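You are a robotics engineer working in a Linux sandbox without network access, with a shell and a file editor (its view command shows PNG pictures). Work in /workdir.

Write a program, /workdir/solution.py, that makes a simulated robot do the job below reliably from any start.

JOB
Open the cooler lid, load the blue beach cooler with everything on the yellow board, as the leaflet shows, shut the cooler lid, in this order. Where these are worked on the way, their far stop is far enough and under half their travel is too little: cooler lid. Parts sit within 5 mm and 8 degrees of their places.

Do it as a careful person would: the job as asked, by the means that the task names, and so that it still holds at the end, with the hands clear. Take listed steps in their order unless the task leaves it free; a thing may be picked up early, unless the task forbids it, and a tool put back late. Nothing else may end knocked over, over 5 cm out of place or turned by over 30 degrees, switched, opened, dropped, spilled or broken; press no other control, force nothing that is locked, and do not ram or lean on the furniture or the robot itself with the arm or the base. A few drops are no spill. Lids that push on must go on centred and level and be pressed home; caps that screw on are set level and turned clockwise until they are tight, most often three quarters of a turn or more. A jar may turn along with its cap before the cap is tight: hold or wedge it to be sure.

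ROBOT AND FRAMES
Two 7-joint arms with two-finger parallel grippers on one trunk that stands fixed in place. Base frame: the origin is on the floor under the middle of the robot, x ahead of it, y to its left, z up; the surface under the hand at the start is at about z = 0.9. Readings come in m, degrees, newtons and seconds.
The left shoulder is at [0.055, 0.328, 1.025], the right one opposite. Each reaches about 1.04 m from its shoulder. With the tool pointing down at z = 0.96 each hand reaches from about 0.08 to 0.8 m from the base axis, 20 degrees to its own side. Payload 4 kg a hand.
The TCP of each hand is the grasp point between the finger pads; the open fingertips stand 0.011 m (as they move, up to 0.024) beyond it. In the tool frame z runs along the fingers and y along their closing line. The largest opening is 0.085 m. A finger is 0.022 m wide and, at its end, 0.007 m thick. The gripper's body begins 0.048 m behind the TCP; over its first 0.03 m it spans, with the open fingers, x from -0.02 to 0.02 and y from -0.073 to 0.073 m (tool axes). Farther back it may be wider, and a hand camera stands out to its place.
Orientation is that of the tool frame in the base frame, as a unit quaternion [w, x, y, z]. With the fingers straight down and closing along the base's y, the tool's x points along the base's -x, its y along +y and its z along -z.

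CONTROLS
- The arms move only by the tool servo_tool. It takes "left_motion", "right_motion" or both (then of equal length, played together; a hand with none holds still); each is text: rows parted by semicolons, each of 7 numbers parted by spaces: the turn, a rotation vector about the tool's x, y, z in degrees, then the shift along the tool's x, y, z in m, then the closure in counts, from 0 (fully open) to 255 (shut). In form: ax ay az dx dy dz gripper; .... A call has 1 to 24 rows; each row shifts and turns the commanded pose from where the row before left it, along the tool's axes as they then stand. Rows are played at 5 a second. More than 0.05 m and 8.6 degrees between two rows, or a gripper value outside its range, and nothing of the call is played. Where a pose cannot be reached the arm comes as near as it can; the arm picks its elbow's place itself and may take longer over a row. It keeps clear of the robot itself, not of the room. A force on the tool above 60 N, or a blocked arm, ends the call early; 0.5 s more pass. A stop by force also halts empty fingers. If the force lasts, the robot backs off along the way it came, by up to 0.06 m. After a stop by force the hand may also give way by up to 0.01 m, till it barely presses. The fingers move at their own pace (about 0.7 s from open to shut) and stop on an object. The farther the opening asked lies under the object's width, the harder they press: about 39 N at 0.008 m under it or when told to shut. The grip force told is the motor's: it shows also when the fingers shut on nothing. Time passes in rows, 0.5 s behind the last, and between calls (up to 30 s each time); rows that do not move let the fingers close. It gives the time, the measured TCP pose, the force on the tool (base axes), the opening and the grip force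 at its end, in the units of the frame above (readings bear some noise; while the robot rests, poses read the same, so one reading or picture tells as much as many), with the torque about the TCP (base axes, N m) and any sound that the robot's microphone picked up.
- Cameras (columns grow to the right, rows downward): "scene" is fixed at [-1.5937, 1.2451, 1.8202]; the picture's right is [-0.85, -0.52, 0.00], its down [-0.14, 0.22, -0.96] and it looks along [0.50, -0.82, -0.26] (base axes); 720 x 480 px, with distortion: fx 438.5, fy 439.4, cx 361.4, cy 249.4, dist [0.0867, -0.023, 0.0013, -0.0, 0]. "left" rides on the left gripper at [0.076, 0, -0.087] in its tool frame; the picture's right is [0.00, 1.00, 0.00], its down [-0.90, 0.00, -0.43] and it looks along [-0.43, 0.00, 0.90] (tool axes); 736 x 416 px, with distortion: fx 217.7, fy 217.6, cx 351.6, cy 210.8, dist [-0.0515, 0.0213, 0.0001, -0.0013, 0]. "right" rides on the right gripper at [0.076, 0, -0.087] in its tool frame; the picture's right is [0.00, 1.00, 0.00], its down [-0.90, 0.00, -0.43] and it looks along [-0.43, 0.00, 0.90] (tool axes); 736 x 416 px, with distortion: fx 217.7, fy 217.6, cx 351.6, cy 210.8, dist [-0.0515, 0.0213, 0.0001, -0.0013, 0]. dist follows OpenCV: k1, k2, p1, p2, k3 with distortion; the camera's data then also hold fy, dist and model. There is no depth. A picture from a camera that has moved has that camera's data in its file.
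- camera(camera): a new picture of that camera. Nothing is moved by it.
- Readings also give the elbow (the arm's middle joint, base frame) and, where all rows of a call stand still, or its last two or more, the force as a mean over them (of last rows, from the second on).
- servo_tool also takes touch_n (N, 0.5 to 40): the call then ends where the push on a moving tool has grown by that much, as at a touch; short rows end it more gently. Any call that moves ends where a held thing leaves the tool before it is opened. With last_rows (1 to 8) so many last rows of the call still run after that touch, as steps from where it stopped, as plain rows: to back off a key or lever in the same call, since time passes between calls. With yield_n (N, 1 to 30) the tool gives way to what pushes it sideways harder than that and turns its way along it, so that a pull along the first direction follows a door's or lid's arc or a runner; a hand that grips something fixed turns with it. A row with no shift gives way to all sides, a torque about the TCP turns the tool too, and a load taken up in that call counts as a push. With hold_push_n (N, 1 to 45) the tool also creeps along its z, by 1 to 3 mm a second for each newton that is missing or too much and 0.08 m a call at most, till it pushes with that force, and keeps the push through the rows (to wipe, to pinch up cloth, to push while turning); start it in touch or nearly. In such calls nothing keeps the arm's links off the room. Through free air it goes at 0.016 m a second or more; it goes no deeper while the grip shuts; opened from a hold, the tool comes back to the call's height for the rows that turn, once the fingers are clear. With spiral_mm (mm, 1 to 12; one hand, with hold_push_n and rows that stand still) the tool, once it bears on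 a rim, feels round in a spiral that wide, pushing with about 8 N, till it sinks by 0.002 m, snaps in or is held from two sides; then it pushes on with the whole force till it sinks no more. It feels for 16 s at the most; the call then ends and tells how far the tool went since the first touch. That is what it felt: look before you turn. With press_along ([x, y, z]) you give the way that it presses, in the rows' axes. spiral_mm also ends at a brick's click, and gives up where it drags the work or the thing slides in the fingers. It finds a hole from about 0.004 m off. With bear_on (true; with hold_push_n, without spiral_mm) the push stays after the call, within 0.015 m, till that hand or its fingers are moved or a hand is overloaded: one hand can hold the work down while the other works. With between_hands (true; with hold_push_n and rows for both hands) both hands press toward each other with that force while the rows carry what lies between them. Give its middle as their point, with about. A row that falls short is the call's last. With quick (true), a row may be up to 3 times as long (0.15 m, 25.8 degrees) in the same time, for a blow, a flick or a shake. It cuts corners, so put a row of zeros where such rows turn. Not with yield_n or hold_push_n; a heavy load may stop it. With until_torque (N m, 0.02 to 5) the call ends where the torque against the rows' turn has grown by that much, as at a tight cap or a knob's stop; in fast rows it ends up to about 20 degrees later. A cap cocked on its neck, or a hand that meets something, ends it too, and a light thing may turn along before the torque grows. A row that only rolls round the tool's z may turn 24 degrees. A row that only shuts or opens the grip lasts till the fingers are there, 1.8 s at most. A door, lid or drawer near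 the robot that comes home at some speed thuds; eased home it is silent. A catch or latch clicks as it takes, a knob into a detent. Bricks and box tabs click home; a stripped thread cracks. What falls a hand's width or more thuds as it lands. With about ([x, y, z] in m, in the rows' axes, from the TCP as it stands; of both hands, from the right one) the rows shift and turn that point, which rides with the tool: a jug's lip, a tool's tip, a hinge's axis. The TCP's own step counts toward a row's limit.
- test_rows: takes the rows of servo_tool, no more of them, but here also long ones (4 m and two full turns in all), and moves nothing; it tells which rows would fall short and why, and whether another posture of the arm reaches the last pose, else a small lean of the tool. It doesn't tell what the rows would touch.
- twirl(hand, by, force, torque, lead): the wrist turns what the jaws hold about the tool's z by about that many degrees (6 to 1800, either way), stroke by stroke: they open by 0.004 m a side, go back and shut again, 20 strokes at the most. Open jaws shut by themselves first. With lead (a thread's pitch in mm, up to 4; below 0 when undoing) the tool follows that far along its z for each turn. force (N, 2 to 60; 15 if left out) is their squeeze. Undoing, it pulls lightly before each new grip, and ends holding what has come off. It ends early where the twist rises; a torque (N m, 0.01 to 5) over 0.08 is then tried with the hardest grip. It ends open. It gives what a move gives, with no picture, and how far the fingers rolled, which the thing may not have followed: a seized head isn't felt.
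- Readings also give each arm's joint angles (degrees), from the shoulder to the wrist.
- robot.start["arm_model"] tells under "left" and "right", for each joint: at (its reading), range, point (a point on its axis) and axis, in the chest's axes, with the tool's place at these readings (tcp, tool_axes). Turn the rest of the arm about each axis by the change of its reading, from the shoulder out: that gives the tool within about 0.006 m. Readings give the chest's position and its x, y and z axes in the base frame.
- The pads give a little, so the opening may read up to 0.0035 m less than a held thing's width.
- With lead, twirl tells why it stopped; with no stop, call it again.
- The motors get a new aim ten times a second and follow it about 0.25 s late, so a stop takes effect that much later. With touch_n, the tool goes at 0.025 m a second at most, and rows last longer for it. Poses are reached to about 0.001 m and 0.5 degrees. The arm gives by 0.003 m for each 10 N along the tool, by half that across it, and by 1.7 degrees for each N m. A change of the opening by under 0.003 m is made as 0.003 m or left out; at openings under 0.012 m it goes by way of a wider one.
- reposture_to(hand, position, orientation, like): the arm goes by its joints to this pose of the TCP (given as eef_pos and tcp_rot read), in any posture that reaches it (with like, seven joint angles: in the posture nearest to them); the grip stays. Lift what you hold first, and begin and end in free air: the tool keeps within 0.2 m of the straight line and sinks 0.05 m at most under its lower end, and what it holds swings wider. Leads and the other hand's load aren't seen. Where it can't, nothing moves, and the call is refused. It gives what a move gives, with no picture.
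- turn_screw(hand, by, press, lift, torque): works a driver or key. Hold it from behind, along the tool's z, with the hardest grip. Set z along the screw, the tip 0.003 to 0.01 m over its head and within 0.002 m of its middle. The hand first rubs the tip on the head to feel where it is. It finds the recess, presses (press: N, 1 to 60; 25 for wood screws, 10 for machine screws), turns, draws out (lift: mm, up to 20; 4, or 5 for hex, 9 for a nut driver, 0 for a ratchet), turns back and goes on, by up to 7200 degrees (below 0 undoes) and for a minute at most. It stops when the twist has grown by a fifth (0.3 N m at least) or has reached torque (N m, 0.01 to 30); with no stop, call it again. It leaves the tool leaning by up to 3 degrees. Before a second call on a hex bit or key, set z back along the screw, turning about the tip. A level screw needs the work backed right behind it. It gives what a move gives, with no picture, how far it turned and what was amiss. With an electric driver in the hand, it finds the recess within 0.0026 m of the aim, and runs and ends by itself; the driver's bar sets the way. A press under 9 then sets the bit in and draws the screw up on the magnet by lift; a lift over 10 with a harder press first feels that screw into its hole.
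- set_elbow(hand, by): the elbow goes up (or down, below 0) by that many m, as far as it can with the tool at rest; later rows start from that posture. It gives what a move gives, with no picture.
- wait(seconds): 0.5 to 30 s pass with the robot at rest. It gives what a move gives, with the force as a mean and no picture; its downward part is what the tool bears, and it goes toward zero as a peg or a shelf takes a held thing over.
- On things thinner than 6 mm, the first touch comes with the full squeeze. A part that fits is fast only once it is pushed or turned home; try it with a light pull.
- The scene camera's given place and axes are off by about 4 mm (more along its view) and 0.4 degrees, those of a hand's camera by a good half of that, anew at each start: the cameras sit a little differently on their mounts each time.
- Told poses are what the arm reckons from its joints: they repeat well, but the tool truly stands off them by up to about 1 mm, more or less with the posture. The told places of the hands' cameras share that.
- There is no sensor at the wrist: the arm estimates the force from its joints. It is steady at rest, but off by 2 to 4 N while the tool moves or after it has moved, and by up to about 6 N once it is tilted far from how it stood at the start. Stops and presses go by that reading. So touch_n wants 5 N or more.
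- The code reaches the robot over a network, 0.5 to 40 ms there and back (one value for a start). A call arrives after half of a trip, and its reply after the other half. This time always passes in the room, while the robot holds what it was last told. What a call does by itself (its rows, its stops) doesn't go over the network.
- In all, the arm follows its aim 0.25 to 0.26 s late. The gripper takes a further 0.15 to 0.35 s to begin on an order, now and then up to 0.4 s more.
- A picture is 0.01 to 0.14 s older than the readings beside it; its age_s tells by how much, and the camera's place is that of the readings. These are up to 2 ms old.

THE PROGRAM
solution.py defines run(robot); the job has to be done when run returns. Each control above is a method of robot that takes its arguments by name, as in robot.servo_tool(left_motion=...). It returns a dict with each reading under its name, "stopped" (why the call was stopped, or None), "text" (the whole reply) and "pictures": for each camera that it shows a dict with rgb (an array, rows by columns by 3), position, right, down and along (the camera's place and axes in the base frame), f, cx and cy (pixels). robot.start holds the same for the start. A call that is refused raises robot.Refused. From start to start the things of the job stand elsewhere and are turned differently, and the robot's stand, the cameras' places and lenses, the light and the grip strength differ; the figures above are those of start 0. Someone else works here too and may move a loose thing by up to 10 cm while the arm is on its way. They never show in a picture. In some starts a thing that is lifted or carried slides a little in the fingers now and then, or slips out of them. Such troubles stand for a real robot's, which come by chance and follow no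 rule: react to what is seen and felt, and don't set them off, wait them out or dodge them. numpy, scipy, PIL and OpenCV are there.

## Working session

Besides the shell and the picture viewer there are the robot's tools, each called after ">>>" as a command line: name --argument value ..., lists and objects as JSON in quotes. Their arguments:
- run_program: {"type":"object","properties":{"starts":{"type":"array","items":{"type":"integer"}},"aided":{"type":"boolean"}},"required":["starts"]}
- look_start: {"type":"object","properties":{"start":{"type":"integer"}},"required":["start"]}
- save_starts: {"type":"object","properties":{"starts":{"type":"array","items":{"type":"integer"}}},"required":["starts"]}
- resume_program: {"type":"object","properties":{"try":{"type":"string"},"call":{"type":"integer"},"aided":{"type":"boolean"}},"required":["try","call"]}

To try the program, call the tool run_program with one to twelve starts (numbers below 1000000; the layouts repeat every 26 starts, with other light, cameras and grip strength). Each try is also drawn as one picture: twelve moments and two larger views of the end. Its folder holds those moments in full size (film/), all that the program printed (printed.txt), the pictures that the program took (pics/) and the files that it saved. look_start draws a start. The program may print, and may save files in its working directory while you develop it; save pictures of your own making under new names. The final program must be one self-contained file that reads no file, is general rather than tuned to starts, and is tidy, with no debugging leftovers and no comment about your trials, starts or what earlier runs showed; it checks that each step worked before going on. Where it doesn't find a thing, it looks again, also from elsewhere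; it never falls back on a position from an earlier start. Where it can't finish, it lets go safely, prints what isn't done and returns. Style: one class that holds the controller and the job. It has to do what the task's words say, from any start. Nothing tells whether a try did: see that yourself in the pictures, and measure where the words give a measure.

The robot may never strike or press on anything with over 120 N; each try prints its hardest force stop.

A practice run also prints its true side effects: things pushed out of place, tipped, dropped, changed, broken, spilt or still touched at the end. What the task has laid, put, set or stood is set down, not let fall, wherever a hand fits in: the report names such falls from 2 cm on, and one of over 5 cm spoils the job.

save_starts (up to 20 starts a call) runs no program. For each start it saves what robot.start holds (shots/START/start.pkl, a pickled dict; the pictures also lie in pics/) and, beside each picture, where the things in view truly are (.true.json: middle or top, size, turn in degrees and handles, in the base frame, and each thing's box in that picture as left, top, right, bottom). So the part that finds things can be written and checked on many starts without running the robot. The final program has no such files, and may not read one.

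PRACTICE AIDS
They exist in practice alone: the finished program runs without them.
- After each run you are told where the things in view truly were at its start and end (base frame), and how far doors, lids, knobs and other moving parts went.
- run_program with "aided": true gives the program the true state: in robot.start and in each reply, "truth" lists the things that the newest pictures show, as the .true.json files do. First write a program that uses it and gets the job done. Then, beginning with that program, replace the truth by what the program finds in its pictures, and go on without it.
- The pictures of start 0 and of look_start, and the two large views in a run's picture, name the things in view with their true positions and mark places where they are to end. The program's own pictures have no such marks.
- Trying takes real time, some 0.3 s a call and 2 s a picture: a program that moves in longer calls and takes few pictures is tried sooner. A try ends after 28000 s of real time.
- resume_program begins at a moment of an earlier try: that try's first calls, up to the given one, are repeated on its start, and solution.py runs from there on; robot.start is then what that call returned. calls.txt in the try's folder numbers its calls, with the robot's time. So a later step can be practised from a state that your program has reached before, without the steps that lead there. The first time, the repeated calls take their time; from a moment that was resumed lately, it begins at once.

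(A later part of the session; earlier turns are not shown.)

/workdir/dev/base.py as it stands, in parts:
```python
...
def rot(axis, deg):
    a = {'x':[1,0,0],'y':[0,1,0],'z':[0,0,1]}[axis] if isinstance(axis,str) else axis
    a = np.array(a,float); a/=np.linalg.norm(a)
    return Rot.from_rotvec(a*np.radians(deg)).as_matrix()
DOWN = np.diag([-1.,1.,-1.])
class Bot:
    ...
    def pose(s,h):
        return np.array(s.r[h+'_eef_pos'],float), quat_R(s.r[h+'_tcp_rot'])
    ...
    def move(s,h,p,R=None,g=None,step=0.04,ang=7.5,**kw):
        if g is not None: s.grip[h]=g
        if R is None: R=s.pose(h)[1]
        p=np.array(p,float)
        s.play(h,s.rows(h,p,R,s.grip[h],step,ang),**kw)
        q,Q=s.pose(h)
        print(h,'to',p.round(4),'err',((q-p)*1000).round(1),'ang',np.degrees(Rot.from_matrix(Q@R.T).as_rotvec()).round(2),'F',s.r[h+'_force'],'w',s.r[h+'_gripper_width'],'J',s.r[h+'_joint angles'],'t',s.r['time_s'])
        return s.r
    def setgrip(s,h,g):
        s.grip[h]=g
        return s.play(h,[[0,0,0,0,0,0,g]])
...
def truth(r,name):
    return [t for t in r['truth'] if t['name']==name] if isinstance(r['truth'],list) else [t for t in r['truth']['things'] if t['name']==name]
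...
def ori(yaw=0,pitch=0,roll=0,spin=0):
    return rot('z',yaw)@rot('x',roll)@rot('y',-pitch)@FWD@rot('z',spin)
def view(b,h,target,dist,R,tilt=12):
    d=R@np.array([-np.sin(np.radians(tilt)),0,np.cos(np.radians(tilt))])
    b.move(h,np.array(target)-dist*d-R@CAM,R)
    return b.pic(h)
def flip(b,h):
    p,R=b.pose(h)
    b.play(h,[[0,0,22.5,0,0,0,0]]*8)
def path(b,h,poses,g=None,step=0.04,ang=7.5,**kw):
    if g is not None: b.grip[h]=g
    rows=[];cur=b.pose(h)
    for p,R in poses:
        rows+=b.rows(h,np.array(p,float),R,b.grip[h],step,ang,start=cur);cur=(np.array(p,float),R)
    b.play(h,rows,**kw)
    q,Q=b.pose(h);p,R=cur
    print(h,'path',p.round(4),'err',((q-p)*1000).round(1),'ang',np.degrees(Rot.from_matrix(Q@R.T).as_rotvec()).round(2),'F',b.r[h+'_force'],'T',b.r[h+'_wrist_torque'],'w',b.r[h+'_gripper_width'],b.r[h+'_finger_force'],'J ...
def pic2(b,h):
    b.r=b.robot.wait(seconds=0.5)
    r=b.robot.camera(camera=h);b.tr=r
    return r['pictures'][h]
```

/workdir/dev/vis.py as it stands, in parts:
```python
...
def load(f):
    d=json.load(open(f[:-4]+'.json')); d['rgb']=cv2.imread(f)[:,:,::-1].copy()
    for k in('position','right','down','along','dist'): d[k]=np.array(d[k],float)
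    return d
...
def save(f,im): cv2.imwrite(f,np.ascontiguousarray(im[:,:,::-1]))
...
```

View /workdir/v/m.png

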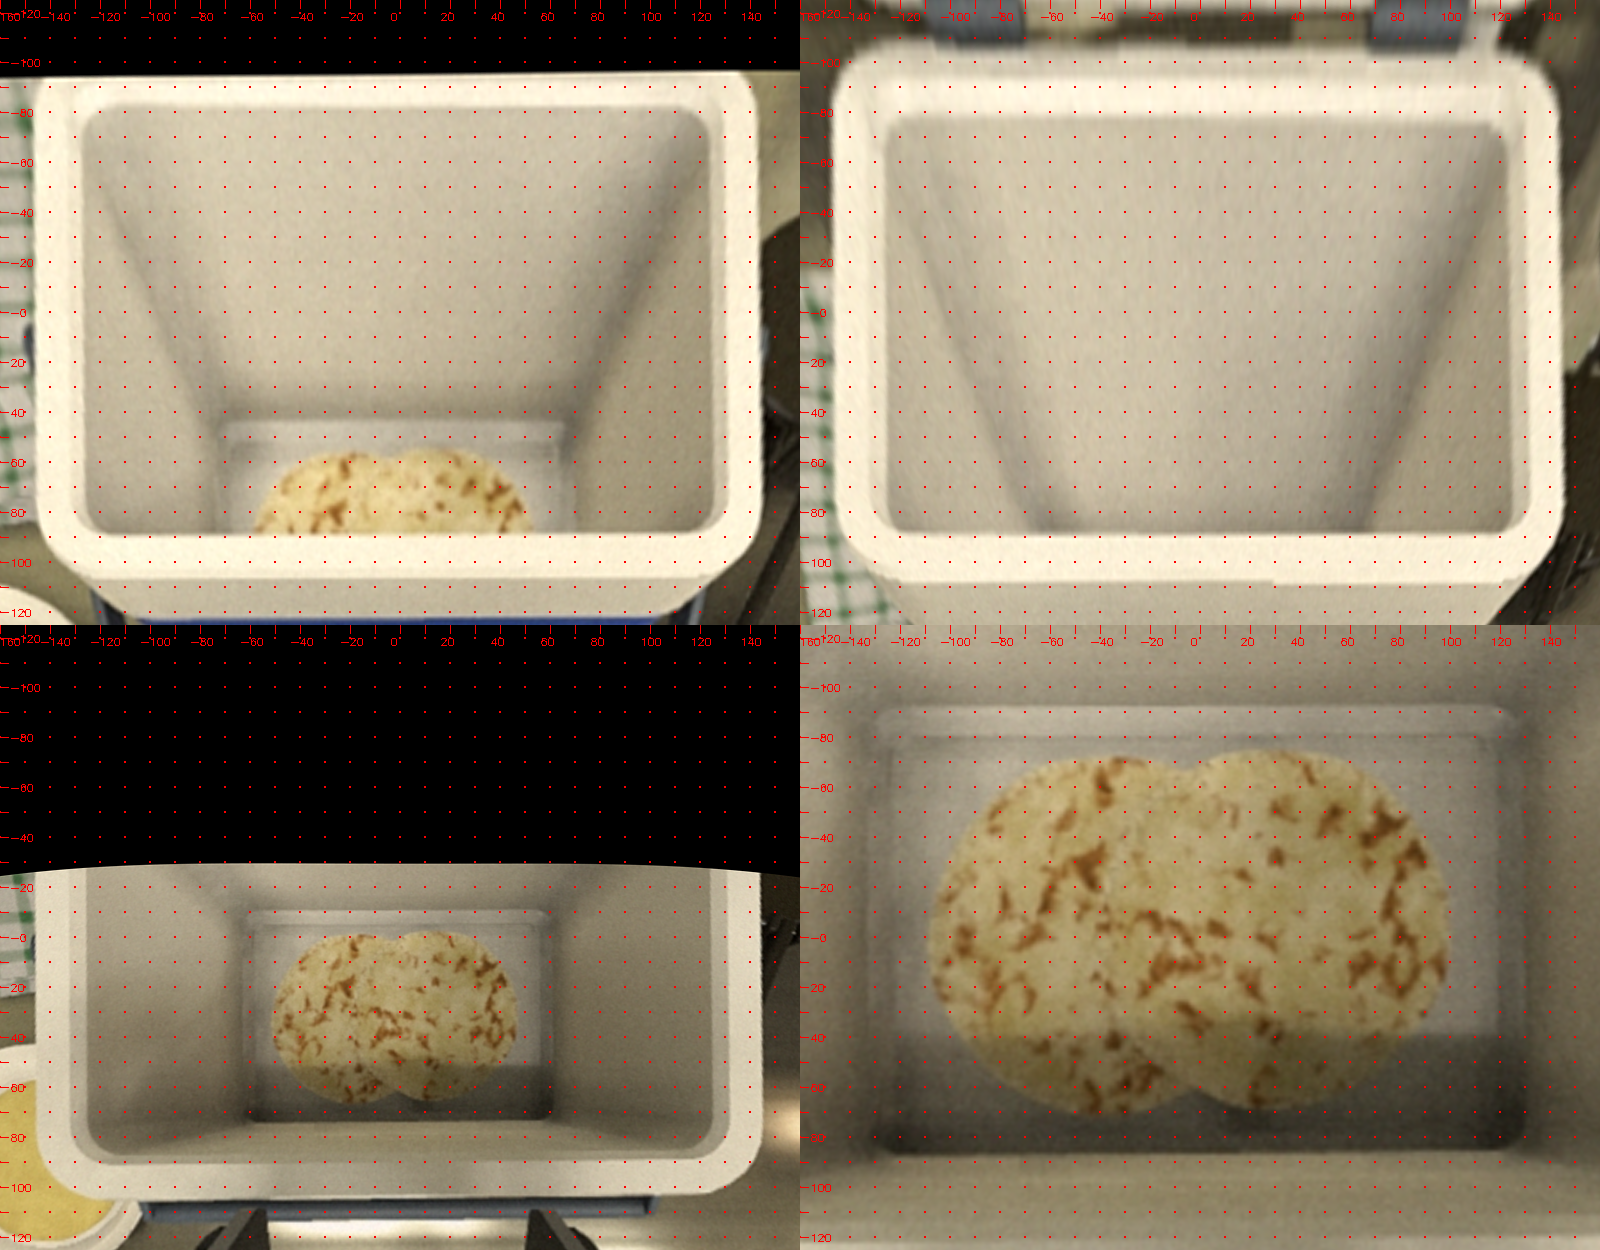

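```bash
cd /workdir && cat >> dev/base.py <<'E'
def cnt(w): return int(np.clip(round(255*(1-w/0.0852)),0,255))
def tip(w): return 0.011+0.93*(np.sqrt(0.05715**2-(0.0376-(0.0852-w)/2)**2)-0.043)
def open_lid(b,c):
    h='right'
    P=np.array([c[0]+0.107,c[1],1.066])
    def at(a,bias=1):
        R=ori(0,np.interp(a,[0,45,85,108],[52,66,66,56]))
        u=0.2245-bias*np.interp(a,[45,80],[0,0.0015])
        return P+rot('y',a)@np.array([-u,0,0.013])-0.0076*R[:,2],R
    p,R=at(0)
    path(b,h,[(p-0.04*R[:,2],R)])
    path(b,h,[(p,R)],step=0.01)
    b.setgrip(h,22)
    path(b,h,[at(a) for a in np.linspace(3,106,35)])
    b.setgrip(h,0)
    p,R=b.pose(h)
    path(b,h,[(p+[-0.06,0,0.02],R),(p+[-0.2,0,-0.02],ori(0,45))])
def show(b,names,cam='right'):
    pic2(b,cam)
    for t in b.tr['truth'] if isinstance(b.tr['truth'],list) else b.tr['truth']['things']:
        if any(n in t['name'] for n in names): print('    T',t['name'],t['centre'],t.get('yaw'),t.get('tilt'),t.get('foot_top_z'))
E
cat > dev/e1.py <<'E'
def run(robot):
    b=Bot(robot)
    h='right'
    c=np.array(truth(robot.start,'cooler lid')[0]['centre'])+[0.002,0,0]
    T={}
    for t in truth(robot.start,'warming stone'): T['stone'+('L' if t['centre'][1]>truth(robot.start,'cooler insert')[0]['centre'][1] else 'R')]=t
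    for n in ('yellow','blue','red','green'): T[n]=truth(robot.start,n+' tortilla pack')[0]
    I=truth(robot.start,'cooler insert')[0]
    b.move(h,[0.36,-0.335,1.16],DOWN)
    flip(b,h)
    open_lid(b,c)
    view(b,h,[c[0],c[1],1.0],0.3,ori(0,35)); show(b,['beach'])
    c=np.array(truth(b.tr,'beach cooler')[0]['centre'])
    yaw=(I['yaw']+90+90)%180-90
    R=ori(yaw,22)
    g=np.array([*I['centre'][:2],0.912+0.122-0.022])-(tip(0.01)-0.004)*R[:,2]
    path(b,h,[(np.array([c[0]-0.2,c[1],1.17]),ori(0,25)),(g+[0,0,0.08],R)],g=cnt(0.04))
    path(b,h,[(g,R)],step=0.02)
    b.setgrip(h,255)
    path(b,h,[(g+[0,0,0.18],R)],step=0.02); show(b,['insert'])
    off=rot('z',-yaw)@(g-[*I['centre'][:2],0.912])
    R=ori(0,22);top=np.array([c[0],c[1],1.085])+off
    path(b,h,[(top,R)],step=0.03); show(b,['insert','beach'])
    path(b,h,[(top-[0,0,0.04],R)],touch_n=6); show(b,['insert','beach'])
    path(b,h,[(top-[0,0,0.175],R)],touch_n=8); show(b,['insert','beach','tortilla'])
    b.setgrip(h,cnt(0.04))
    p,R=b.pose(h)
    path(b,h,[(p+[0,0,0.07],R),(p+[-0.06,0,0.1],R)],g=cnt(0.04)); show(b,['insert','beach'])
    I=truth(b.tr,'cooler insert')[0];ic=np.array([*I['centre'][:2],I['foot_top_z'][0]])
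    for n,sg in(('stoneL',1),('stoneR',-1)):
        s=np.array([*T[n]['centre'][:2],0.912]);R=ori(sg*90+T[n]['yaw']+90,30)
        g=s+[0,0,0.092]-(tip(0.03)-0.008)*R[:,2]
        path(b,h,[(np.array([c[0]-0.2,c[1],1.15]),ori(0,20)),(g+[0,0,0.08],R)],g=cnt(0.06))
        path(b,h,[(g,R)],step=0.02)
        b.setgrip(h,255)
        path(b,h,[(g+[0,0,0.175],R)],step=0.02); show(b,['stone'])
        R=ori(sg*90,30);seat=ic+[0,sg*0.1095,0.004]+g-s
        path(b,h,[(seat+[0,-sg*0.03,0.16],R),(seat+[0,-sg*0.005,0.1],R),(seat+[0,0,0.065],R)],step=0.03); show(b,['stone'])
        path(b,h,[(seat-[0,0,0.006],R)],touch_n=6); show(b,['stone'])
        b.setgrip(h,cnt(0.05))
        p,R=b.pose(h)
        path(b,h,[(p+[0,-sg*0.02,0.07],R),(p+[-0.06,-sg*0.05,0.11],R)]); show(b,['stone','beach'])
    for n,y in(('yellow',0.0785),('blue',0.0355),('green',-0.0785),('red',-0.0355)):
        s=np.array([*T[n]['centre'][:2],0.912]);R=ori(T[n]['yaw']+90,20)
        g=s+[0,0,0.0485]-(0.0575-0.02+tip(0.026))*R[:,2]
        path(b,h,[(np.array([c[0]-0.2,c[1],1.15]),ori(0,20)),(g+[0,0,0.08],R)],g=cnt(0.055))
        path(b,h,[(g,R)],step=0.02)
        b.setgrip(h,255)
        path(b,h,[(g+[0,0,0.175],R)],step=0.02); show(b,[n])
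        R=ori(0,20);seat=ic+[0,y,0.004]+g-s
        path(b,h,[(seat+[0,0,0.16],R),(seat+[0,0,0.065],R)],step=0.03); show(b,[n])
        path(b,h,[(seat-[0,0,0.006],R)],touch_n=6); show(b,[n])
        b.setgrip(h,cnt(0.031))
        p,R=b.pose(h)
        path(b,h,[(p+[0,0,0.07],R),(p+[-0.06,0,0.1],R)]); show(b,[n,'beach'])
    view(b,h,[c[0],c[1],1.0],0.22,ori(0,20)); show(b,['beach','pack','stone','insert'])
E
cat dev/base.py dev/e1.py > solution.py
```

```text
(no output)
```

>>> run_program --starts '[1]' --aided true

```text
start 1: the program ran to its end; ended at 182 s after 133 calls; force stops 1, the hardest at 60 N; side effects: tortilla was pushed out of place; picture: runs/009_start1/film.png
truly, at the start (base frame, m): cooler lid middle [0.603, -0.205, 1.078], turned to -0.0 degrees (shut 0.0, open 108.0); cooler insert middle [0.337, -0.118, 0.973], turned -90.0 degrees; warming stone middle [0.337, 0.062, 0.965], turned -90.0 degrees; warming stone middle [0.336, -0.298, 0.965], turned -90.0 degrees; yellow tortilla pack middle [0.336, -0.373, 0.965], turned -90.0 degrees; blue tortilla pack middle [0.338, 0.217, 0.965], turned -90.0 degrees; red tortilla pack middle [0.336, -0.453, 0.965], turned -90.0 degrees; green tortilla pack middle [0.338, 0.137, 0.965], turned -90.0 degrees; dial thermometer middle [0.426, -0.515, 0.928], turned -116.0 degrees; table marker middle [0.368, 0.264, 0.918], turned 95.0 degrees; cooler handle middle [0.507, -0.205, 1.0], turned to 112.0 degrees (shut 112.0, open 0.0); dial middle [0.54, 0.34, 0.948], turned to 0.0 degrees (shut 0.0, open 355.0); kitchen timer middle [0.54, 0.34, 0.917], turned -100.0 degrees; beach cooler middle [0.605, -0.205, 0.982], turned -90.0 degrees; yellow parts board middle [0.337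, -0.118, 0.922], turned -90.0 degrees; press lever middle [0.659, -0.459, 0.939], turned to 183.0 degrees (shut 0.0, open 183.0)
truly, at the end (base frame, m): cooler lid middle [0.801, -0.381, 1.166], turned to 108.0 degrees (shut 0.0, open 108.0); cooler insert middle [0.652, -0.393, 0.979], turned -87.0 degrees; warming stone middle [0.648, -0.284, 0.991], turned -87.0 degrees; warming stone middle [0.66, -0.502, 0.991], turned -87.0 degrees; yellow tortilla pack middle [0.645, -0.316, 0.991], turned -87.0 degrees; blue tortilla pack middle [0.338, 0.217, 0.965], turned -90.0 degrees; red tortilla pack middle [0.503, -0.062, 0.913], turned -129.0 degrees; green tortilla pack middle [0.644, -0.2, 0.953], turned 105.0 degrees; dial thermometer middle [0.426, -0.516, 0.928], turned -116.0 degrees; table marker middle [0.368, 0.264, 0.918], turned 95.0 degrees; cooler handle middle [0.552, -0.399, 1.0], turned to 112.0 degrees (shut 112.0, open 0.0); dial middle [0.54, 0.34, 0.948], turned to 0.0 degrees (shut 0.0, open 355.0); beach cooler middle [0.65, -0.392, 0.982], turned -86.0 degrees; kitchen timer middle [0.54, 0.34, 0.917], turned -100.0 degrees; yellow parts board middle [0.337, -0.118, 0.922], turned -90.0 degrees; tortilla middle [0.565, 0.1, 0.906], its own corners [[0.618, 0.055, 0.906], [0.61, 0.153, 0.906], [0.511, 0.145, 0.906], [0.52, 0.046, 0.906]], 100% lying open
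truly, parts that move: cooler lid turns from 0 (shut) to 108 (open) degrees: -0 at the start, -0 to 108 on the way, 108 at the end; cooler handle turns from 112 (shut) to 0 (open) degrees: 112 at the start, 112 to 112 on the way, 112 at the end; dial turns from 0 (shut) to 355 (open) degrees: 0 at the start, 0 to 0 on the way, 0 at the end; press lever turns from 0 (shut) to 183 (open) degrees: 183 at the start, 183 to 183 on the way, 183 at the end; left drawer slides from 0 (shut) to 380 (open) mm: 0 at the start, 0 to 0 on the way, 0 at the end; middle drawer slides from 0 (shut) to 380 (open) mm: 0 at the start, 0 to 0 on the way, 0 at the end; kitchen scale tare button slides from 0 (shut) to 2 (open) mm: -0 at the start, -0 to -0 on the way, -0 at the end
4  0.15] F [3.1, 0.0, 0.1] T [0.15, 0.64, 0.08] w 0.0557 0.0 J [-130.2, 34.3, -132.5, 112.6, 26.9, 72.0, -7.2] t 162.8 []
right path [ 0.3151 -0.453   1.0179] err [0.5 0.5 1. ] ang [ 0.04  0.3  -0.23] F [1.1, -0.1, 1.2] T [0.05, 0.3, 0.18] w 0.0557 0.0 J [-128.3, 33.2, -123.9, 125.0, 30.8, 57.2, -8.9] t 164.1 []
right path [ 0.3151 -0.453   1.1929] err [-0.8  0.8 -0.1] ang [-0.15 -0.04  0.21] F [1.7, -0.1, -1.4] T [0.0, 0.45, 0.01] w 0.026 30.3 J [-130.1, 31.0, -137.1, 95.2, 23.2, 87.3, -4.2] t 167.9 []
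    T red tortilla pack [0.335, -0.453, 1.139] -90.0 1 [1.085, 1.192]
stopped stopped in row 16 (right hand): the force on the tool passed its limit at 60 N (the readings are from after the stop); the commanded pose is now the measured one
right path [ 0.5851 -0.2425  1.0929] err [ 5.3 -3.1 68.8] ang [-0.13 -2.84  0.09] F [1.5, -1.8, 0.6] T [0.26, 0.11, 0.12] w 0.026 29.9 J [-131.4, -23.2, -115.8, 71.7, -25.3, 74.8, 11.4] t 172.6 []
    T red tortilla pack [0.609, -0.246, 1.145] -90.0 1 [1.091, 1.198]
stopped stopped in row 1 (right hand): the force on the tool changed by as much as was asked; the commanded pose now lies on the row's line, as far along as the tool got
right path [ 0.5851 -0.2425  1.0219] err [  4.3  -3.1 140.2] ang [-0.13 -2.96  0.09] F [1.3, 1.4, 0.0] T [0.0, 0.3, 0.08] w 0.026 29.4 J [-131.1, -23.1, -115.4, 71.8, -25.3, 74.8, 11.4] t 174.6 []
    T red tortilla pack [0.608, -0.246, 1.145] -90.0 1 [1.091, 1.198]
right path [ 0.5291 -0.2456  1.2611] err [ 0.2  0.4 -0.3] ang [-0.25 -0.47  0.07] F [1.5, 0.0, -1.7] T [0.36, 0.29, 0.15] w 0.0316 0.1 J [-125.2, -15.9, -112.3, 60.7, -18.5, 89.5, 5.6] t 178.3 ['heard: thud']
    T red tortilla pack [0.503, -0.062, 0.913] -129.0 90 [0.9, 0.926]
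    T beach cooler [0.65, -0.392, 0.982] -86.0 0 [0.9, 1.065]
right to [ 0.5337 -0.206   1.1101] err [-1.   0.5  0.1] ang [0.34 0.3  0.06] F [0.5, -0.3, 0.6] w 0.0316 J [-117.7, -19.3, -114.1, 85.0, -19.1, 67.3, 3.7] t 180.6
    T cooler insert [0.652, -0.393, 0.979] -87.0 0 [0.918, 1.04]
    T warming stone [0.648, -0.284, 0.991] -87.0 0 [0.938, 1.044]
    T warming stone [0.66, -0.502, 0.991] -87.0 0 [0.938, 1.044]
    T yellow tortilla pack [0.645, -0.316, 0.991] -87.0 0 [0.938, 1.044]
    T blue tortilla pack [0.338, 0.217, 0.965] -90.0 0 [0.912, 1.018]
    T red tortilla pack [0.503, -0.062, 0.913] -129.0 90 [0.9, 0.926]
    T green tortilla pack [0.644, -0.2, 0.953] 105.0 159 [0.883, 1.024]
    T beach cooler [0.65, -0.392, 0.982] -86.0 0 [0.9, 1.065]
```

```bash
cd /workdir && sed -E 's/right path //; s/ T \[[^]]*\]//; s/ang \[[^]]*\]//' runs/009*/printed.txt | cut -c1-230
```

```text
right to [ 0.36  -0.335  1.16 ] err [-0.5 -0.2  0.4]  F [0.9, -1.9, 0.4] w 0.0851 J [101.4, -26.5, 65.5, 89.0, 24.7, 101.6, 147.1] t 1.2
[ 0.45   -0.205   1.1083] err [-0.5  1.1 -0.4]  F [-1.9, 0.0, 0.8] w 0.0851 0.1 J [-8.8, -15.6, -36.2, 127.2, 38.1, 23.4, -59.6] t 6.7 []
[ 0.4815 -0.205   1.0837] err [-0.5 -0.5  0.6]  F [1.4, -0.4, 0.3] w 0.0851 0.0 J [-24.4, -9.8, -49.4, 127.9, 53.0, 17.5, -73.3] t 8.2 []
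[ 0.7796 -0.205   1.2809] err [ 0.8  0.2 -0.7]  F [-0.1, -0.3, 2.9] w 0.0801 17.6 J [-8.7, 29.3, -47.1, 58.6, 54.2, 52.0, -39.7] t 17.5 []
[ 0.5805 -0.2048  1.26  ] err [-0.4 -0.3 -1. ]  F [2.0, -1.0, 1.3] w 0.0851 0.0 J [-26.0, 5.0, -53.5, 81.0, 26.9, 56.4, -32.9] t 20.3 []
right to [ 0.4754 -0.205   1.1613] err [-0.5  0.9  0.8]  F [1.9, -0.1, 0.4] w 0.0851 J [-33.2, -9.0, -50.3, 100.2, 5.0, 52.0, -20.9] t 21.6
    T beach cooler [0.606, -0.206, 0.982] -90.0 0 [0.9, 1.065]
[ 0.3294 -0.118   1.1107] err [-1.1 -1.2  0.5]  F [1.5, -0.1, 1.3] w 0.0403 0.0 J [-30.3, -18.6, -59.7, 103.8, -5.4, 66.5, -29.5] t 24.4 []
[ 0.3294 -0.118   1.0307] err [ 0.3 -0.7 -0.2]  F [2.4, 0.1, 0.6] w 0.0403 0.1 J [-38.4, -16.4, -72.4, 115.8, -3.9, 51.3, -33.8] t 25.9 []
[ 0.3294 -0.118   1.2107] err [0.9 0.  0.4]  F [0.4, 1.1, -5.8] w 0.0101 29.6 J [-30.9, -15.8, -58.5, 84.9, -3.1, 84.2, -29.0] t 29.7 []
    T cooler insert [0.337, -0.118, 1.153] -90.0 0 [1.092, 1.215]
[ 0.5984 -0.206   1.2037] err [-0.1 -0.4 -0.3]  F [0.4, 1.6, -5.4] w 0.0101 29.5 J [-15.7, 28.2, -63.2, 58.2, 39.0, 88.4, -35.2] t 33.2 []
    T cooler insert [0.606, -0.208, 1.147] -91.0 0 [1.085, 1.208]
    T beach cooler [0.606, -0.206, 0.982] -90.0 0 [0.9, 1.065]
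[ 0.5984 -0.206   1.1637] err [-0.5  0.2  0.3]  F [0.9, 0.1, -4.0] w 0.0101 29.9 J [-19.1, 28.4, -64.5, 66.7, 39.2, 81.6, -37.8] t 36.4 []
    T cooler insert [0.606, -0.206, 1.106] -90.0 0 [1.045, 1.168]
    T beach cooler [0.606, -0.206, 0.982] -90.0 0 [0.9, 1.065]
stopped stopped in row 4 (right hand): the force on the tool changed by as much as was asked; the commanded pose now lies on the row's line, as far along as the tool got
[ 0.5984 -0.206   1.0287] err [ 0.9 -0.2  7.6]  F [0.2, -0.5, -2.9] w 0.0101 30.0 J [-21.1, 31.3, -60.3, 87.0, 43.7, 61.8, -47.0] t 43.5 []
    T cooler insert [0.606, -0.207, 0.979] -90.0 0 [0.918, 1.04]
    T yellow tortilla pack [0.336, -0.373, 0.965] -90.0 0 [0.912, 1.018]
    T blue tortilla pack [0.338, 0.217, 0.965] -90.0 0 [0.912, 1.018]
    T red tortilla pack [0.336, -0.453, 0.965] -90.0 0 [0.912, 1.018]
    T green tortilla pack [0.338, 0.137, 0.965] -90.0 0 [0.912, 1.018]
    T beach cooler [0.606, -0.206, 0.982] -90.0 0 [0.9, 1.065]
[ 0.5388 -0.2062  1.1363] err [ 0.  -0.4  0.3]  F [2.7, -1.0, 0.3] w 0.0409 0.1 J [-28.3, 20.0, -67.4, 82.3, 32.6, 72.5, -40.0] t 47.1 []
    T cooler insert [0.606, -0.207, 0.979] -90.0 0 [0.918, 1.04]
    T beach cooler [0.606, -0.206, 0.982] -90.0 0 [0.9, 1.065]
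[0.337  0.0543 1.0973] err [-0.6  0.6 -0.2]  F [0.0, 0.2, 1.6] w 0.0608 0.1 J [-10.3, 17.0, -64.7, 94.9, -4.1, 54.3, 41.7] t 52.9 []
[0.337  0.0543 1.0173] err [-0.1 -0.3 -0.1]  F [-1.7, -0.1, 3.1] w 0.0608 0.1 J [-6.6, 21.7, -61.0, 106.2, -1.0, 39.3, 41.8] t 54.2 []
[0.337  0.0543 1.1923] err [0.3 0.4 0.6]  F [0.8, 0.0, -2.4] w 0.0319 29.8 J [-8.7, 14.4, -64.1, 78.6, -5.0, 71.2, 38.3] t 58.3 []
    T warming stone [0.338, 0.062, 1.14] -90.0 1 [1.087, 1.194]
    T warming stone [0.336, -0.298, 0.965] -90.0 0 [0.912, 1.018]
[ 0.606  -0.1052  1.0923] err [ 1.4  1.2 -0.4]  F [-0.6, 0.7, -2.6] w 0.0319 30.2 J [-15.4, 43.9, -56.4, 56.5, 8.8, 80.0, 62.7] t 63.0 []
    T warming stone [0.608, -0.097, 1.04] -90.0 0 [0.987, 1.094]
    T warming stone [0.336, -0.298, 0.965] -90.0 0 [0.912, 1.018]
stopped stopped in row 2 (right hand): the force on the tool changed by as much as was asked; the commanded pose now lies on the row's line, as far along as the tool got
[ 0.606  -0.1052  1.0213] err [ 0.9  0.8 22. ]  F [0.1, -0.4, 0.2] w 0.0319 29.7 J [-17.3, 45.4, -55.7, 64.1, 9.2, 72.3, 64.3] t 66.9 []
    T warming stone [0.608, -0.097, 0.991] -90.0 0 [0.938, 1.044]
    T warming stone [0.336, -0.298, 0.965] -90.0 0 [0.912, 1.018]
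[ 0.5469 -0.1543  1.1535] err [-1.   0.1 -0.5]  F [0.2, -1.8, 2.4] w 0.0504 0.0 J [-26.8, 34.2, -60.2, 62.6, 2.2, 84.7, 65.3] t 70.3 []
    T warming stone [0.608, -0.097, 0.991] -90.0 0 [0.938, 1.044]
    T warming stone [0.336, -0.298, 0.965] -90.0 0 [0.912, 1.018]
    T beach cooler [0.606, -0.206, 0.982] -90.0 0 [0.9, 1.065]
[ 0.336  -0.2903  1.0973] err [ 0.1 -0.2 -0.4]  F [1.8, -0.9, -1.0] w 0.0608 0.0 J [-87.7, -43.2, -68.7, 98.8, -12.2, 87.1, -69.6] t 77.5 []
[ 0.336  -0.2903  1.0173] err [-0.4 -0.4 -0.5]  F [-0.1, -0.8, -1.5] w 0.0608 0.1 J [-89.5, -48.4, -74.8, 109.4, -17.8, 76.5, -70.2] t 78.8 []
[ 0.336  -0.2903  1.1923] err [-1.  -1.4 -0.1]  F [2.3, 0.5, -4.8] w 0.0319 29.8 J [-89.2, -37.9, -65.1, 82.9, -7.4, 100.7, -67.0] t 83.0 []
    T warming stone [0.608, -0.097, 0.991] -90.0 0 [0.938, 1.044]
    T warming stone [0.336, -0.298, 1.141] -90.0 1 [1.087, 1.194]
[ 0.606  -0.3088  1.0923] err [ 0.2  0.5 -0.2]  F [1.3, -1.5, -4.0] w 0.0319 30.0 J [-146.9, -42.6, -134.8, 50.3, 1.0, 95.0, -86.8] t 88.4 []
    T warming stone [0.608, -0.097, 0.991] -90.0 0 [0.938, 1.044]
    T warming stone [0.607, -0.315, 1.039] -90.0 1 [0.986, 1.093]
stopped stopped in row 2 (right hand): the force on the tool changed by as much as was asked; the commanded pose now lies on the row's line, as far along as the tool got
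[ 0.606  -0.3088  1.0213] err [ 0.5 -0.3 22.8]  F [2.3, -2.6, -3.2] w 0.0319 29.6 J [-145.1, -43.9, -134.4, 58.0, 0.2, 87.4, -88.8] t 92.3 []
    T warming stone [0.608, -0.097, 0.991] -90.0 0 [0.938, 1.044]
    T warming stone [0.607, -0.317, 0.991] -90.0 1 [0.938, 1.045]
[ 0.5465 -0.2592  1.1542] err [-0.8  1.2 -0.4]  F [2.1, -1.8, -2.5] w 0.0504 0.0 J [-138.1, -36.8, -132.7, 49.5, 3.8, 103.8, -89.8] t 95.9 []
    T warming stone [0.608, -0.097, 0.991] -90.0 0 [0.938, 1.044]
    T warming stone [0.607, -0.316, 0.991] -90.0 0 [0.938, 1.044]
    T beach cooler [0.606, -0.206, 0.982] -90.0 0 [0.9, 1.065]
[ 0.3151 -0.373   1.0979] err [0.7 0.6 0.2]  F [0.8, -1.2, 1.4] w 0.0557 0.1 J [-122.7, 32.4, -143.1, 116.1, 27.8, 72.5, -26.2] t 101.8 []
[ 0.3151 -0.373   1.0179] err [-1.1  0.   0.2]  F [0.5, 0.4, -0.5] w 0.0557 0.1 J [-121.4, 31.1, -135.4, 129.1, 31.5, 57.5, -27.8] t 103.3 []
[ 0.3151 -0.373   1.1929] err [-0.8 -0.8  0.2]  F [1.9, -1.0, -2.7] w 0.026 29.9 J [-121.7, 30.4, -146.5, 98.2, 24.8, 88.5, -22.7] t 107.7 []
    T yellow tortilla pack [0.336, -0.374, 1.14] -91.0 0 [1.087, 1.194]
    T yellow parts board [0.337, -0.118, 0.922] -90.0 0 [0.9, 0.944]
[ 0.5851 -0.1285  1.0929] err [-1.1  1.  -0.9]  F [0.6, 0.2, -0.7] w 0.026 29.8 J [-126.8, -27.2, -129.6, 74.2, -18.6, 67.7, -5.7] t 112.6 []
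    T yellow tortilla pack [0.606, -0.128, 1.039] -90.0 1 [0.985, 1.092]
stopped stopped in row 2 (right hand): the force on the tool changed by as much as was asked; the commanded pose now lies on the row's line, as far along as the tool got
[ 0.5851 -0.1285  1.0219] err [-0.9  0.4 38.5]  F [0.7, -0.8, 0.4] w 0.026 29.9 J [-126.8, -27.7, -130.7, 79.4, -19.5, 61.9, -4.6] t 115.9 []
    T yellow tortilla pack [0.606, -0.129, 1.008] -90.0 1 [0.954, 1.061]
[ 0.5244 -0.128   1.1608] err [ 0.4 -0.2 -0.8]  F [1.9, 0.2, -0.6] w 0.0316 0.1 J [-117.5, -19.1, -125.8, 72.6, -11.4, 75.8, -11.4] t 119.3 []
    T yellow tortilla pack [0.603, -0.129, 0.991] -89.0 0 [0.938, 1.044]
    T beach cooler [0.606, -0.206, 0.982] -90.0 0 [0.9, 1.065]
    T yellow parts board [0.337, -0.118, 0.922] -90.0 0 [0.9, 0.944]
[0.3171 0.217  1.0979] err [  21.7 -105.3   13.8]  F [1.3, -0.2, 1.2] w 0.0557 0.0 J [-92.2, -25.6, -142.5, 68.8, 0.9, 78.6, -54.9] t 123.4 ['right hand out of reach, approached as far as the arm can: row 13 (row 13: the arm would
[0.3171 0.217  1.0179] err [  21.7 -105.8   94.1]  F [1.6, 0.0, 1.0] w 0.0557 0.2 J [-92.2, -25.5, -142.5, 68.9, 0.8, 78.5, -54.9] t 124.1 ['right hand out of reach, approached as far as the arm can: row 1 (row 1: the arm would me
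[0.3171 0.217  1.1929] err [  21.9 -105.9  -80.9]  F [1.6, 0.0, 1.0] w 0.0 23.6 J [-92.2, -25.5, -142.5, 68.9, 0.8, 78.5, -54.9] t 126.3 ['right hand out of reach, approached as far as the arm can: row 1 (row 1: the arm would meet
    T blue tortilla pack [0.338, 0.217, 0.965] -90.0 0 [0.912, 1.018]
[ 0.5851 -0.1715  1.0929] err [0.3 0.1 0.9]  F [1.5, -0.4, 1.3] w 0.0 23.5 J [-135.7, -22.8, -138.8, 77.1, -13.5, 65.6, -4.7] t 131.3 []
    T blue tortilla pack [0.338, 0.217, 0.965] -90.0 0 [0.912, 1.018]
[ 0.5851 -0.1715  1.0219] err [ 0.5  0.2 -0.3]  F [1.0, -0.1, 1.5] w 0.0 23.7 J [-135.2, -25.2, -139.5, 87.6, -15.8, 53.2, -2.7] t 135.7 []
    T blue tortilla pack [0.338, 0.217, 0.965] -90.0 0 [0.912, 1.018]
[ 0.5255 -0.1718  1.1235] err [ 0.1  0.7 -1.8]  F [0.5, 0.0, -0.9] w 0.0308 0.0 J [-126.5, -14.1, -136.7, 83.1, -5.6, 66.5, -11.1] t 139.3 []
    T blue tortilla pack [0.338, 0.217, 0.965] -90.0 0 [0.912, 1.018]
    T beach cooler [0.606, -0.206, 0.982] -90.0 0 [0.9, 1.065]
[0.3171 0.137  1.0979] err [  8.3 -33.    5. ]  F [2.6, -2.1, 0.1] w 0.0549 0.1 J [-93.5, -23.1, -148.5, 72.8, 5.2, 76.8, -59.3] t 143.4 ['right hand out of reach, approached as far as the arm can: row 13 (row 13: the arm would me
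[0.3171 0.137  1.0179] err [ 0.4 -0.9 -0.4]  F [1.9, -0.3, 1.0] w 0.0549 0.1 J [-92.3, -29.2, -149.5, 79.6, 3.4, 65.1, -62.7] t 144.9 []
[0.3171 0.137  1.1929] err [   0.5   -0.5 -135.6]  F [0.3, -0.4, -1.8] w 0.026 29.4 J [-92.7, -27.7, -150.0, 74.3, 4.4, 71.4, -62.2] t 147.1 ['right hand out of reach, approached as far as the arm can: row 3 (row 3: the arm would 
    T green tortilla pack [0.338, 0.137, 1.004] -90.0 0 [0.95, 1.057]
[ 0.5851 -0.2855  1.0929] err [-0.5 -3.4 22.3]  F [-7.6, -2.2, 31.6] w 0.026 29.3 J [-147.5, -17.1, -137.6, 81.5, -16.1, 64.1, 11.0] t 153.1 []
    T green tortilla pack [0.608, -0.289, 1.091] -89.0 23 [1.02, 1.163]
stopped stopped in row 1 (right hand): the force on the tool changed by as much as was asked; the commanded pose now lies on the row's line, as far along as the tool got
[ 0.5851 -0.2855  1.0219] err [ 1.  -4.3 87.4]  F [2.0, 0.3, -1.0] w 0.026 29.6 J [-146.2, -17.3, -136.1, 82.6, -16.4, 62.8, 11.5] t 155.2 []
    T green tortilla pack [0.609, -0.29, 1.095] -89.0 26 [1.022, 1.168]
[ 0.5261 -0.2896  1.2104] err [-0.5 -0.4 -0.2]  F [2.3, -1.4, 1.1] w 0.0316 0.1 J [-139.0, -8.0, -133.6, 74.2, -7.8, 77.6, 4.6] t 158.9 []
    T green tortilla pack [0.608, -0.29, 1.091] -90.0 25 [1.019, 1.164]
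    T beach cooler [0.65, -0.392, 0.982] -86.0 0 [0.9, 1.065]
[ 0.3151 -0.453   1.0979] err [-0.9  0.2 -0.6]  F [3.1, 0.0, 0.1] w 0.0557 0.0 J [-130.2, 34.3, -132.5, 112.6, 26.9, 72.0, -7.2] t 162.8 []
[ 0.3151 -0.453   1.0179] err [0.5 0.5 1. ]  F [1.1, -0.1, 1.2] w 0.0557 0.0 J [-128.3, 33.2, -123.9, 125.0, 30.8, 57.2, -8.9] t 164.1 []
[ 0.3151 -0.453   1.1929] err [-0.8  0.8 -0.1]  F [1.7, -0.1, -1.4] w 0.026 30.3 J [-130.1, 31.0, -137.1, 95.2, 23.2, 87.3, -4.2] t 167.9 []
    T red tortilla pack [0.335, -0.453, 1.139] -90.0 1 [1.085, 1.192]
stopped stopped in row 16 (right hand): the force on the tool passed its limit at 60 N (the readings are from after the stop); the commanded pose is now the measured one
[ 0.5851 -0.2425  1.0929] err [ 5.3 -3.1 68.8]  F [1.5, -1.8, 0.6] w 0.026 29.9 J [-131.4, -23.2, -115.8, 71.7, -25.3, 74.8, 11.4] t 172.6 []
    T red tortilla pack [0.609, -0.246, 1.145] -90.0 1 [1.091, 1.198]
stopped stopped in row 1 (right hand): the force on the tool changed by as much as was asked; the commanded pose now lies on the row's line, as far along as the tool got
[ 0.5851 -0.2425  1.0219] err [  4.3  -3.1 140.2]  F [1.3, 1.4, 0.0] w 0.026 29.4 J [-131.1, -23.1, -115.4, 71.8, -25.3, 74.8, 11.4] t 174.6 []
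    T red tortilla pack [0.608, -0.246, 1.145] -90.0 1 [1.091, 1.198]
[ 0.5291 -0.2456  1.2611] err [ 0.2  0.4 -0.3]  F [1.5, 0.0, -1.7] w 0.0316 0.1 J [-125.2, -15.9, -112.3, 60.7, -18.5, 89.5, 5.6] t 178.3 ['heard: thud']
    T red tortilla pack [0.503, -0.062, 0.913] -129.0 90 [0.9, 0.926]
    T beach cooler [0.65, -0.392, 0.982] -86.0 0 [0.9, 1.065]
right to [ 0.5337 -0.206   1.1101] err [-1.   0.5  0.1]  F [0.5, -0.3, 0.6] w 0.0316 J [-117.7, -19.3, -114.1, 85.0, -19.1, 67.3, 3.7] t 180.6
    T cooler insert [0.652, -0.393, 0.979] -87.0 0 [0.918, 1.04]
    T warming stone [0.648, -0.284, 0.991] -87.0 0 [0.938, 1.044]
    T warming stone [0.66, -0.502, 0.991] -87.0 0 [0.938, 1.044]
    T yellow tortilla pack [0.645, -0.316, 0.991] -87.0 0 [0.938, 1.044]
    T blue tortilla pack [0.338, 0.217, 0.965] -90.0 0 [0.912, 1.018]
    T red tortilla pack [0.503, -0.062, 0.913] -129.0 90 [0.9, 0.926]
    T green tortilla pack [0.644, -0.2, 0.953] 105.0 159 [0.883, 1.024]
    T beach cooler [0.65, -0.392, 0.982] -86.0 0 [0.9, 1.065]
```

```bash
cd /workdir && cat > dev/m2.py <<'E'
exec(open('dev/vis.py').read())
import pickle
for s in range(26):
    T={}
    for c in ['scene','right','left']:
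        for t in json.load(open(f'shots/{s}/pics/000_{c}.true.json'))['things']: T[t['name']]=t
    p=pickle.load(open(f'shots/{s}/start.pkl','rb'))['pictures']['right']
    print(s,T['cooler lid']['pivot'][0]-0.107,T['cooler lid']['pivot'][1],'blue',T['blue tortilla pack']['centre'][:2],T['blue tortilla pack']['yaw'],'f',p['f'],p['cx'],p['cy'],p['dist'][:2],p['rgb'].shape[:2],p['rgb'].mean((0,1)).round(0))
a=load('runs/006_start1/pics/021_right.png')['rgb'];b=load('runs/007_start1/pics/048_right.png')['rgb']
im=np.vstack([(255*(x[225:,80:620]/255.)**0.6).astype(np.uint8) for x in (a,b)])
save('v/m.png',cv2.resize(im,None,fx=3,fy=3,interpolation=cv2.INTER_CUBIC))
E
python3 dev/m2.py
```

```text
0 0.605 -0.255 blue [0.34, 0.145] -90.0 f 217.7 351.6 210.8 [-0.0515  0.0213] (416, 736) [109.  99.  72.]
1 0.605 -0.205 blue [0.338, 0.217] -90.0 f 217.7 351.6 210.8 [-0.0515  0.0213] (416, 736) [110. 100.  73.]
2 0.605 -0.105 blue [0.337, 0.318] -91.0 f 217.7 351.6 210.8 [-0.0515  0.0213] (416, 736) [95. 86. 66.]
3 0.7050000000000001 -0.255 blue [0.435, 0.162] -90.0 f 217.7 351.6 210.8 [-0.0515  0.0213] (416, 736) [97. 91. 70.]
4 0.655 -0.205 blue [0.377, 0.197] -90.0 f 217.7 351.6 210.8 [-0.0515  0.0213] (416, 736) [84. 75. 54.]
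5 0.655 -0.055 blue [0.384, 0.332] -90.0 f 217.7 351.6 210.8 [-0.0515  0.0213] (416, 736) [108. 101.  80.]
6 0.605 -0.205 blue [0.34, 0.195] -90.0 f 217.7 351.6 210.8 [-0.0515  0.0213] (416, 736) [96. 81. 60.]
7 0.605 -0.055 blue [0.331, 0.338] -90.0 f 217.7 351.6 210.8 [-0.0515  0.0213] (416, 736) [103.  95.  74.]
8 0.655 -0.205 blue [0.376, 0.19] -89.0 f 217.7 351.6 210.8 [-0.0515  0.0213] (416, 736) [101.  96.  73.]
9 0.7050000000000001 -0.255 blue [0.437, 0.167] -90.0 f 217.7 351.6 210.8 [-0.0515  0.0213] (416, 736) [102.  93.  74.]
10 0.605 -0.205 blue [0.343, 0.188] -90.0 f 217.7 351.6 210.8 [-0.0515  0.0213] (416, 736) [127. 122.  94.]
11 0.605 -0.105 blue [0.332, 0.28] -90.0 f 217.7 351.6 210.8 [-0.0515  0.0213] (416, 736) [119. 113.  91.]
12 0.655 -0.155 blue [0.386, 0.26] -89.0 f 217.7 351.6 210.8 [-0.0515  0.0213] (416, 736) [127. 118.  97.]
13 0.605 -0.105 blue [0.326, 0.288] -90.0 f 217.7 351.6 210.8 [-0.0515  0.0213] (416, 736) [99. 85. 61.]
14 0.605 -0.205 blue [0.33, 0.184] -89.0 f 217.7 351.6 210.8 [-0.0515  0.0213] (416, 736) [126. 109.  76.]
15 0.605 -0.205 blue [0.343, 0.182] -90.0 f 217.7 351.6 210.8 [-0.0515  0.0213] (416, 736) [100.  95.  77.]
16 0.605 -0.205 blue [0.327, 0.182] -90.0 f 217.7 351.6 210.8 [-0.0515  0.0213] (416, 736) [102.  93.  72.]
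17 0.605 -0.105 blue [0.323, 0.295] -89.0 f 217.7 351.6 210.8 [-0.0515  0.0213] (416, 736) [90. 83. 66.]
18 0.605 -0.055 blue [0.34, 0.345] -90.0 f 217.7 351.6 210.8 [-0.0515  0.0213] (416, 736) [107. 100.  81.]
19 0.605 -0.205 blue [0.349, 0.219] -89.0 f 217.7 351.6 210.8 [-0.0515  0.0213] (416, 736) [97. 93. 69.]
20 0.7050000000000001 -0.255 blue [0.431, 0.148] -90.0 f 217.7 351.6 210.8 [-0.0515  0.0213] (416, 736) [118. 108.  81.]
21 0.655 -0.205 blue [0.378, 0.225] -88.0 f 217.7 351.6 210.8 [-0.0515  0.0213] (416, 736) [116. 109.  84.]
22 0.605 -0.105 blue [0.326, 0.294] -90.0 f 217.7 351.6 210.8 [-0.0515  0.0213] (416, 736) [119. 111.  89.]
23 0.655 -0.105 blue [0.385, 0.306] -91.0 f 217.7 351.6 210.8 [-0.0515  0.0213] (416, 736) [109. 103.  84.]
24 0.605 -0.205 blue [0.34, 0.201] -91.0 f 217.7 351.6 210.8 [-0.0515  0.0213] (416, 736) [92. 84. 58.]
25 0.605 -0.055 blue [0.333, 0.355] -89.0 f 217.7 351.6 210.8 [-0.0515  0.0213] (416, 736) [133. 121.  97.]
```

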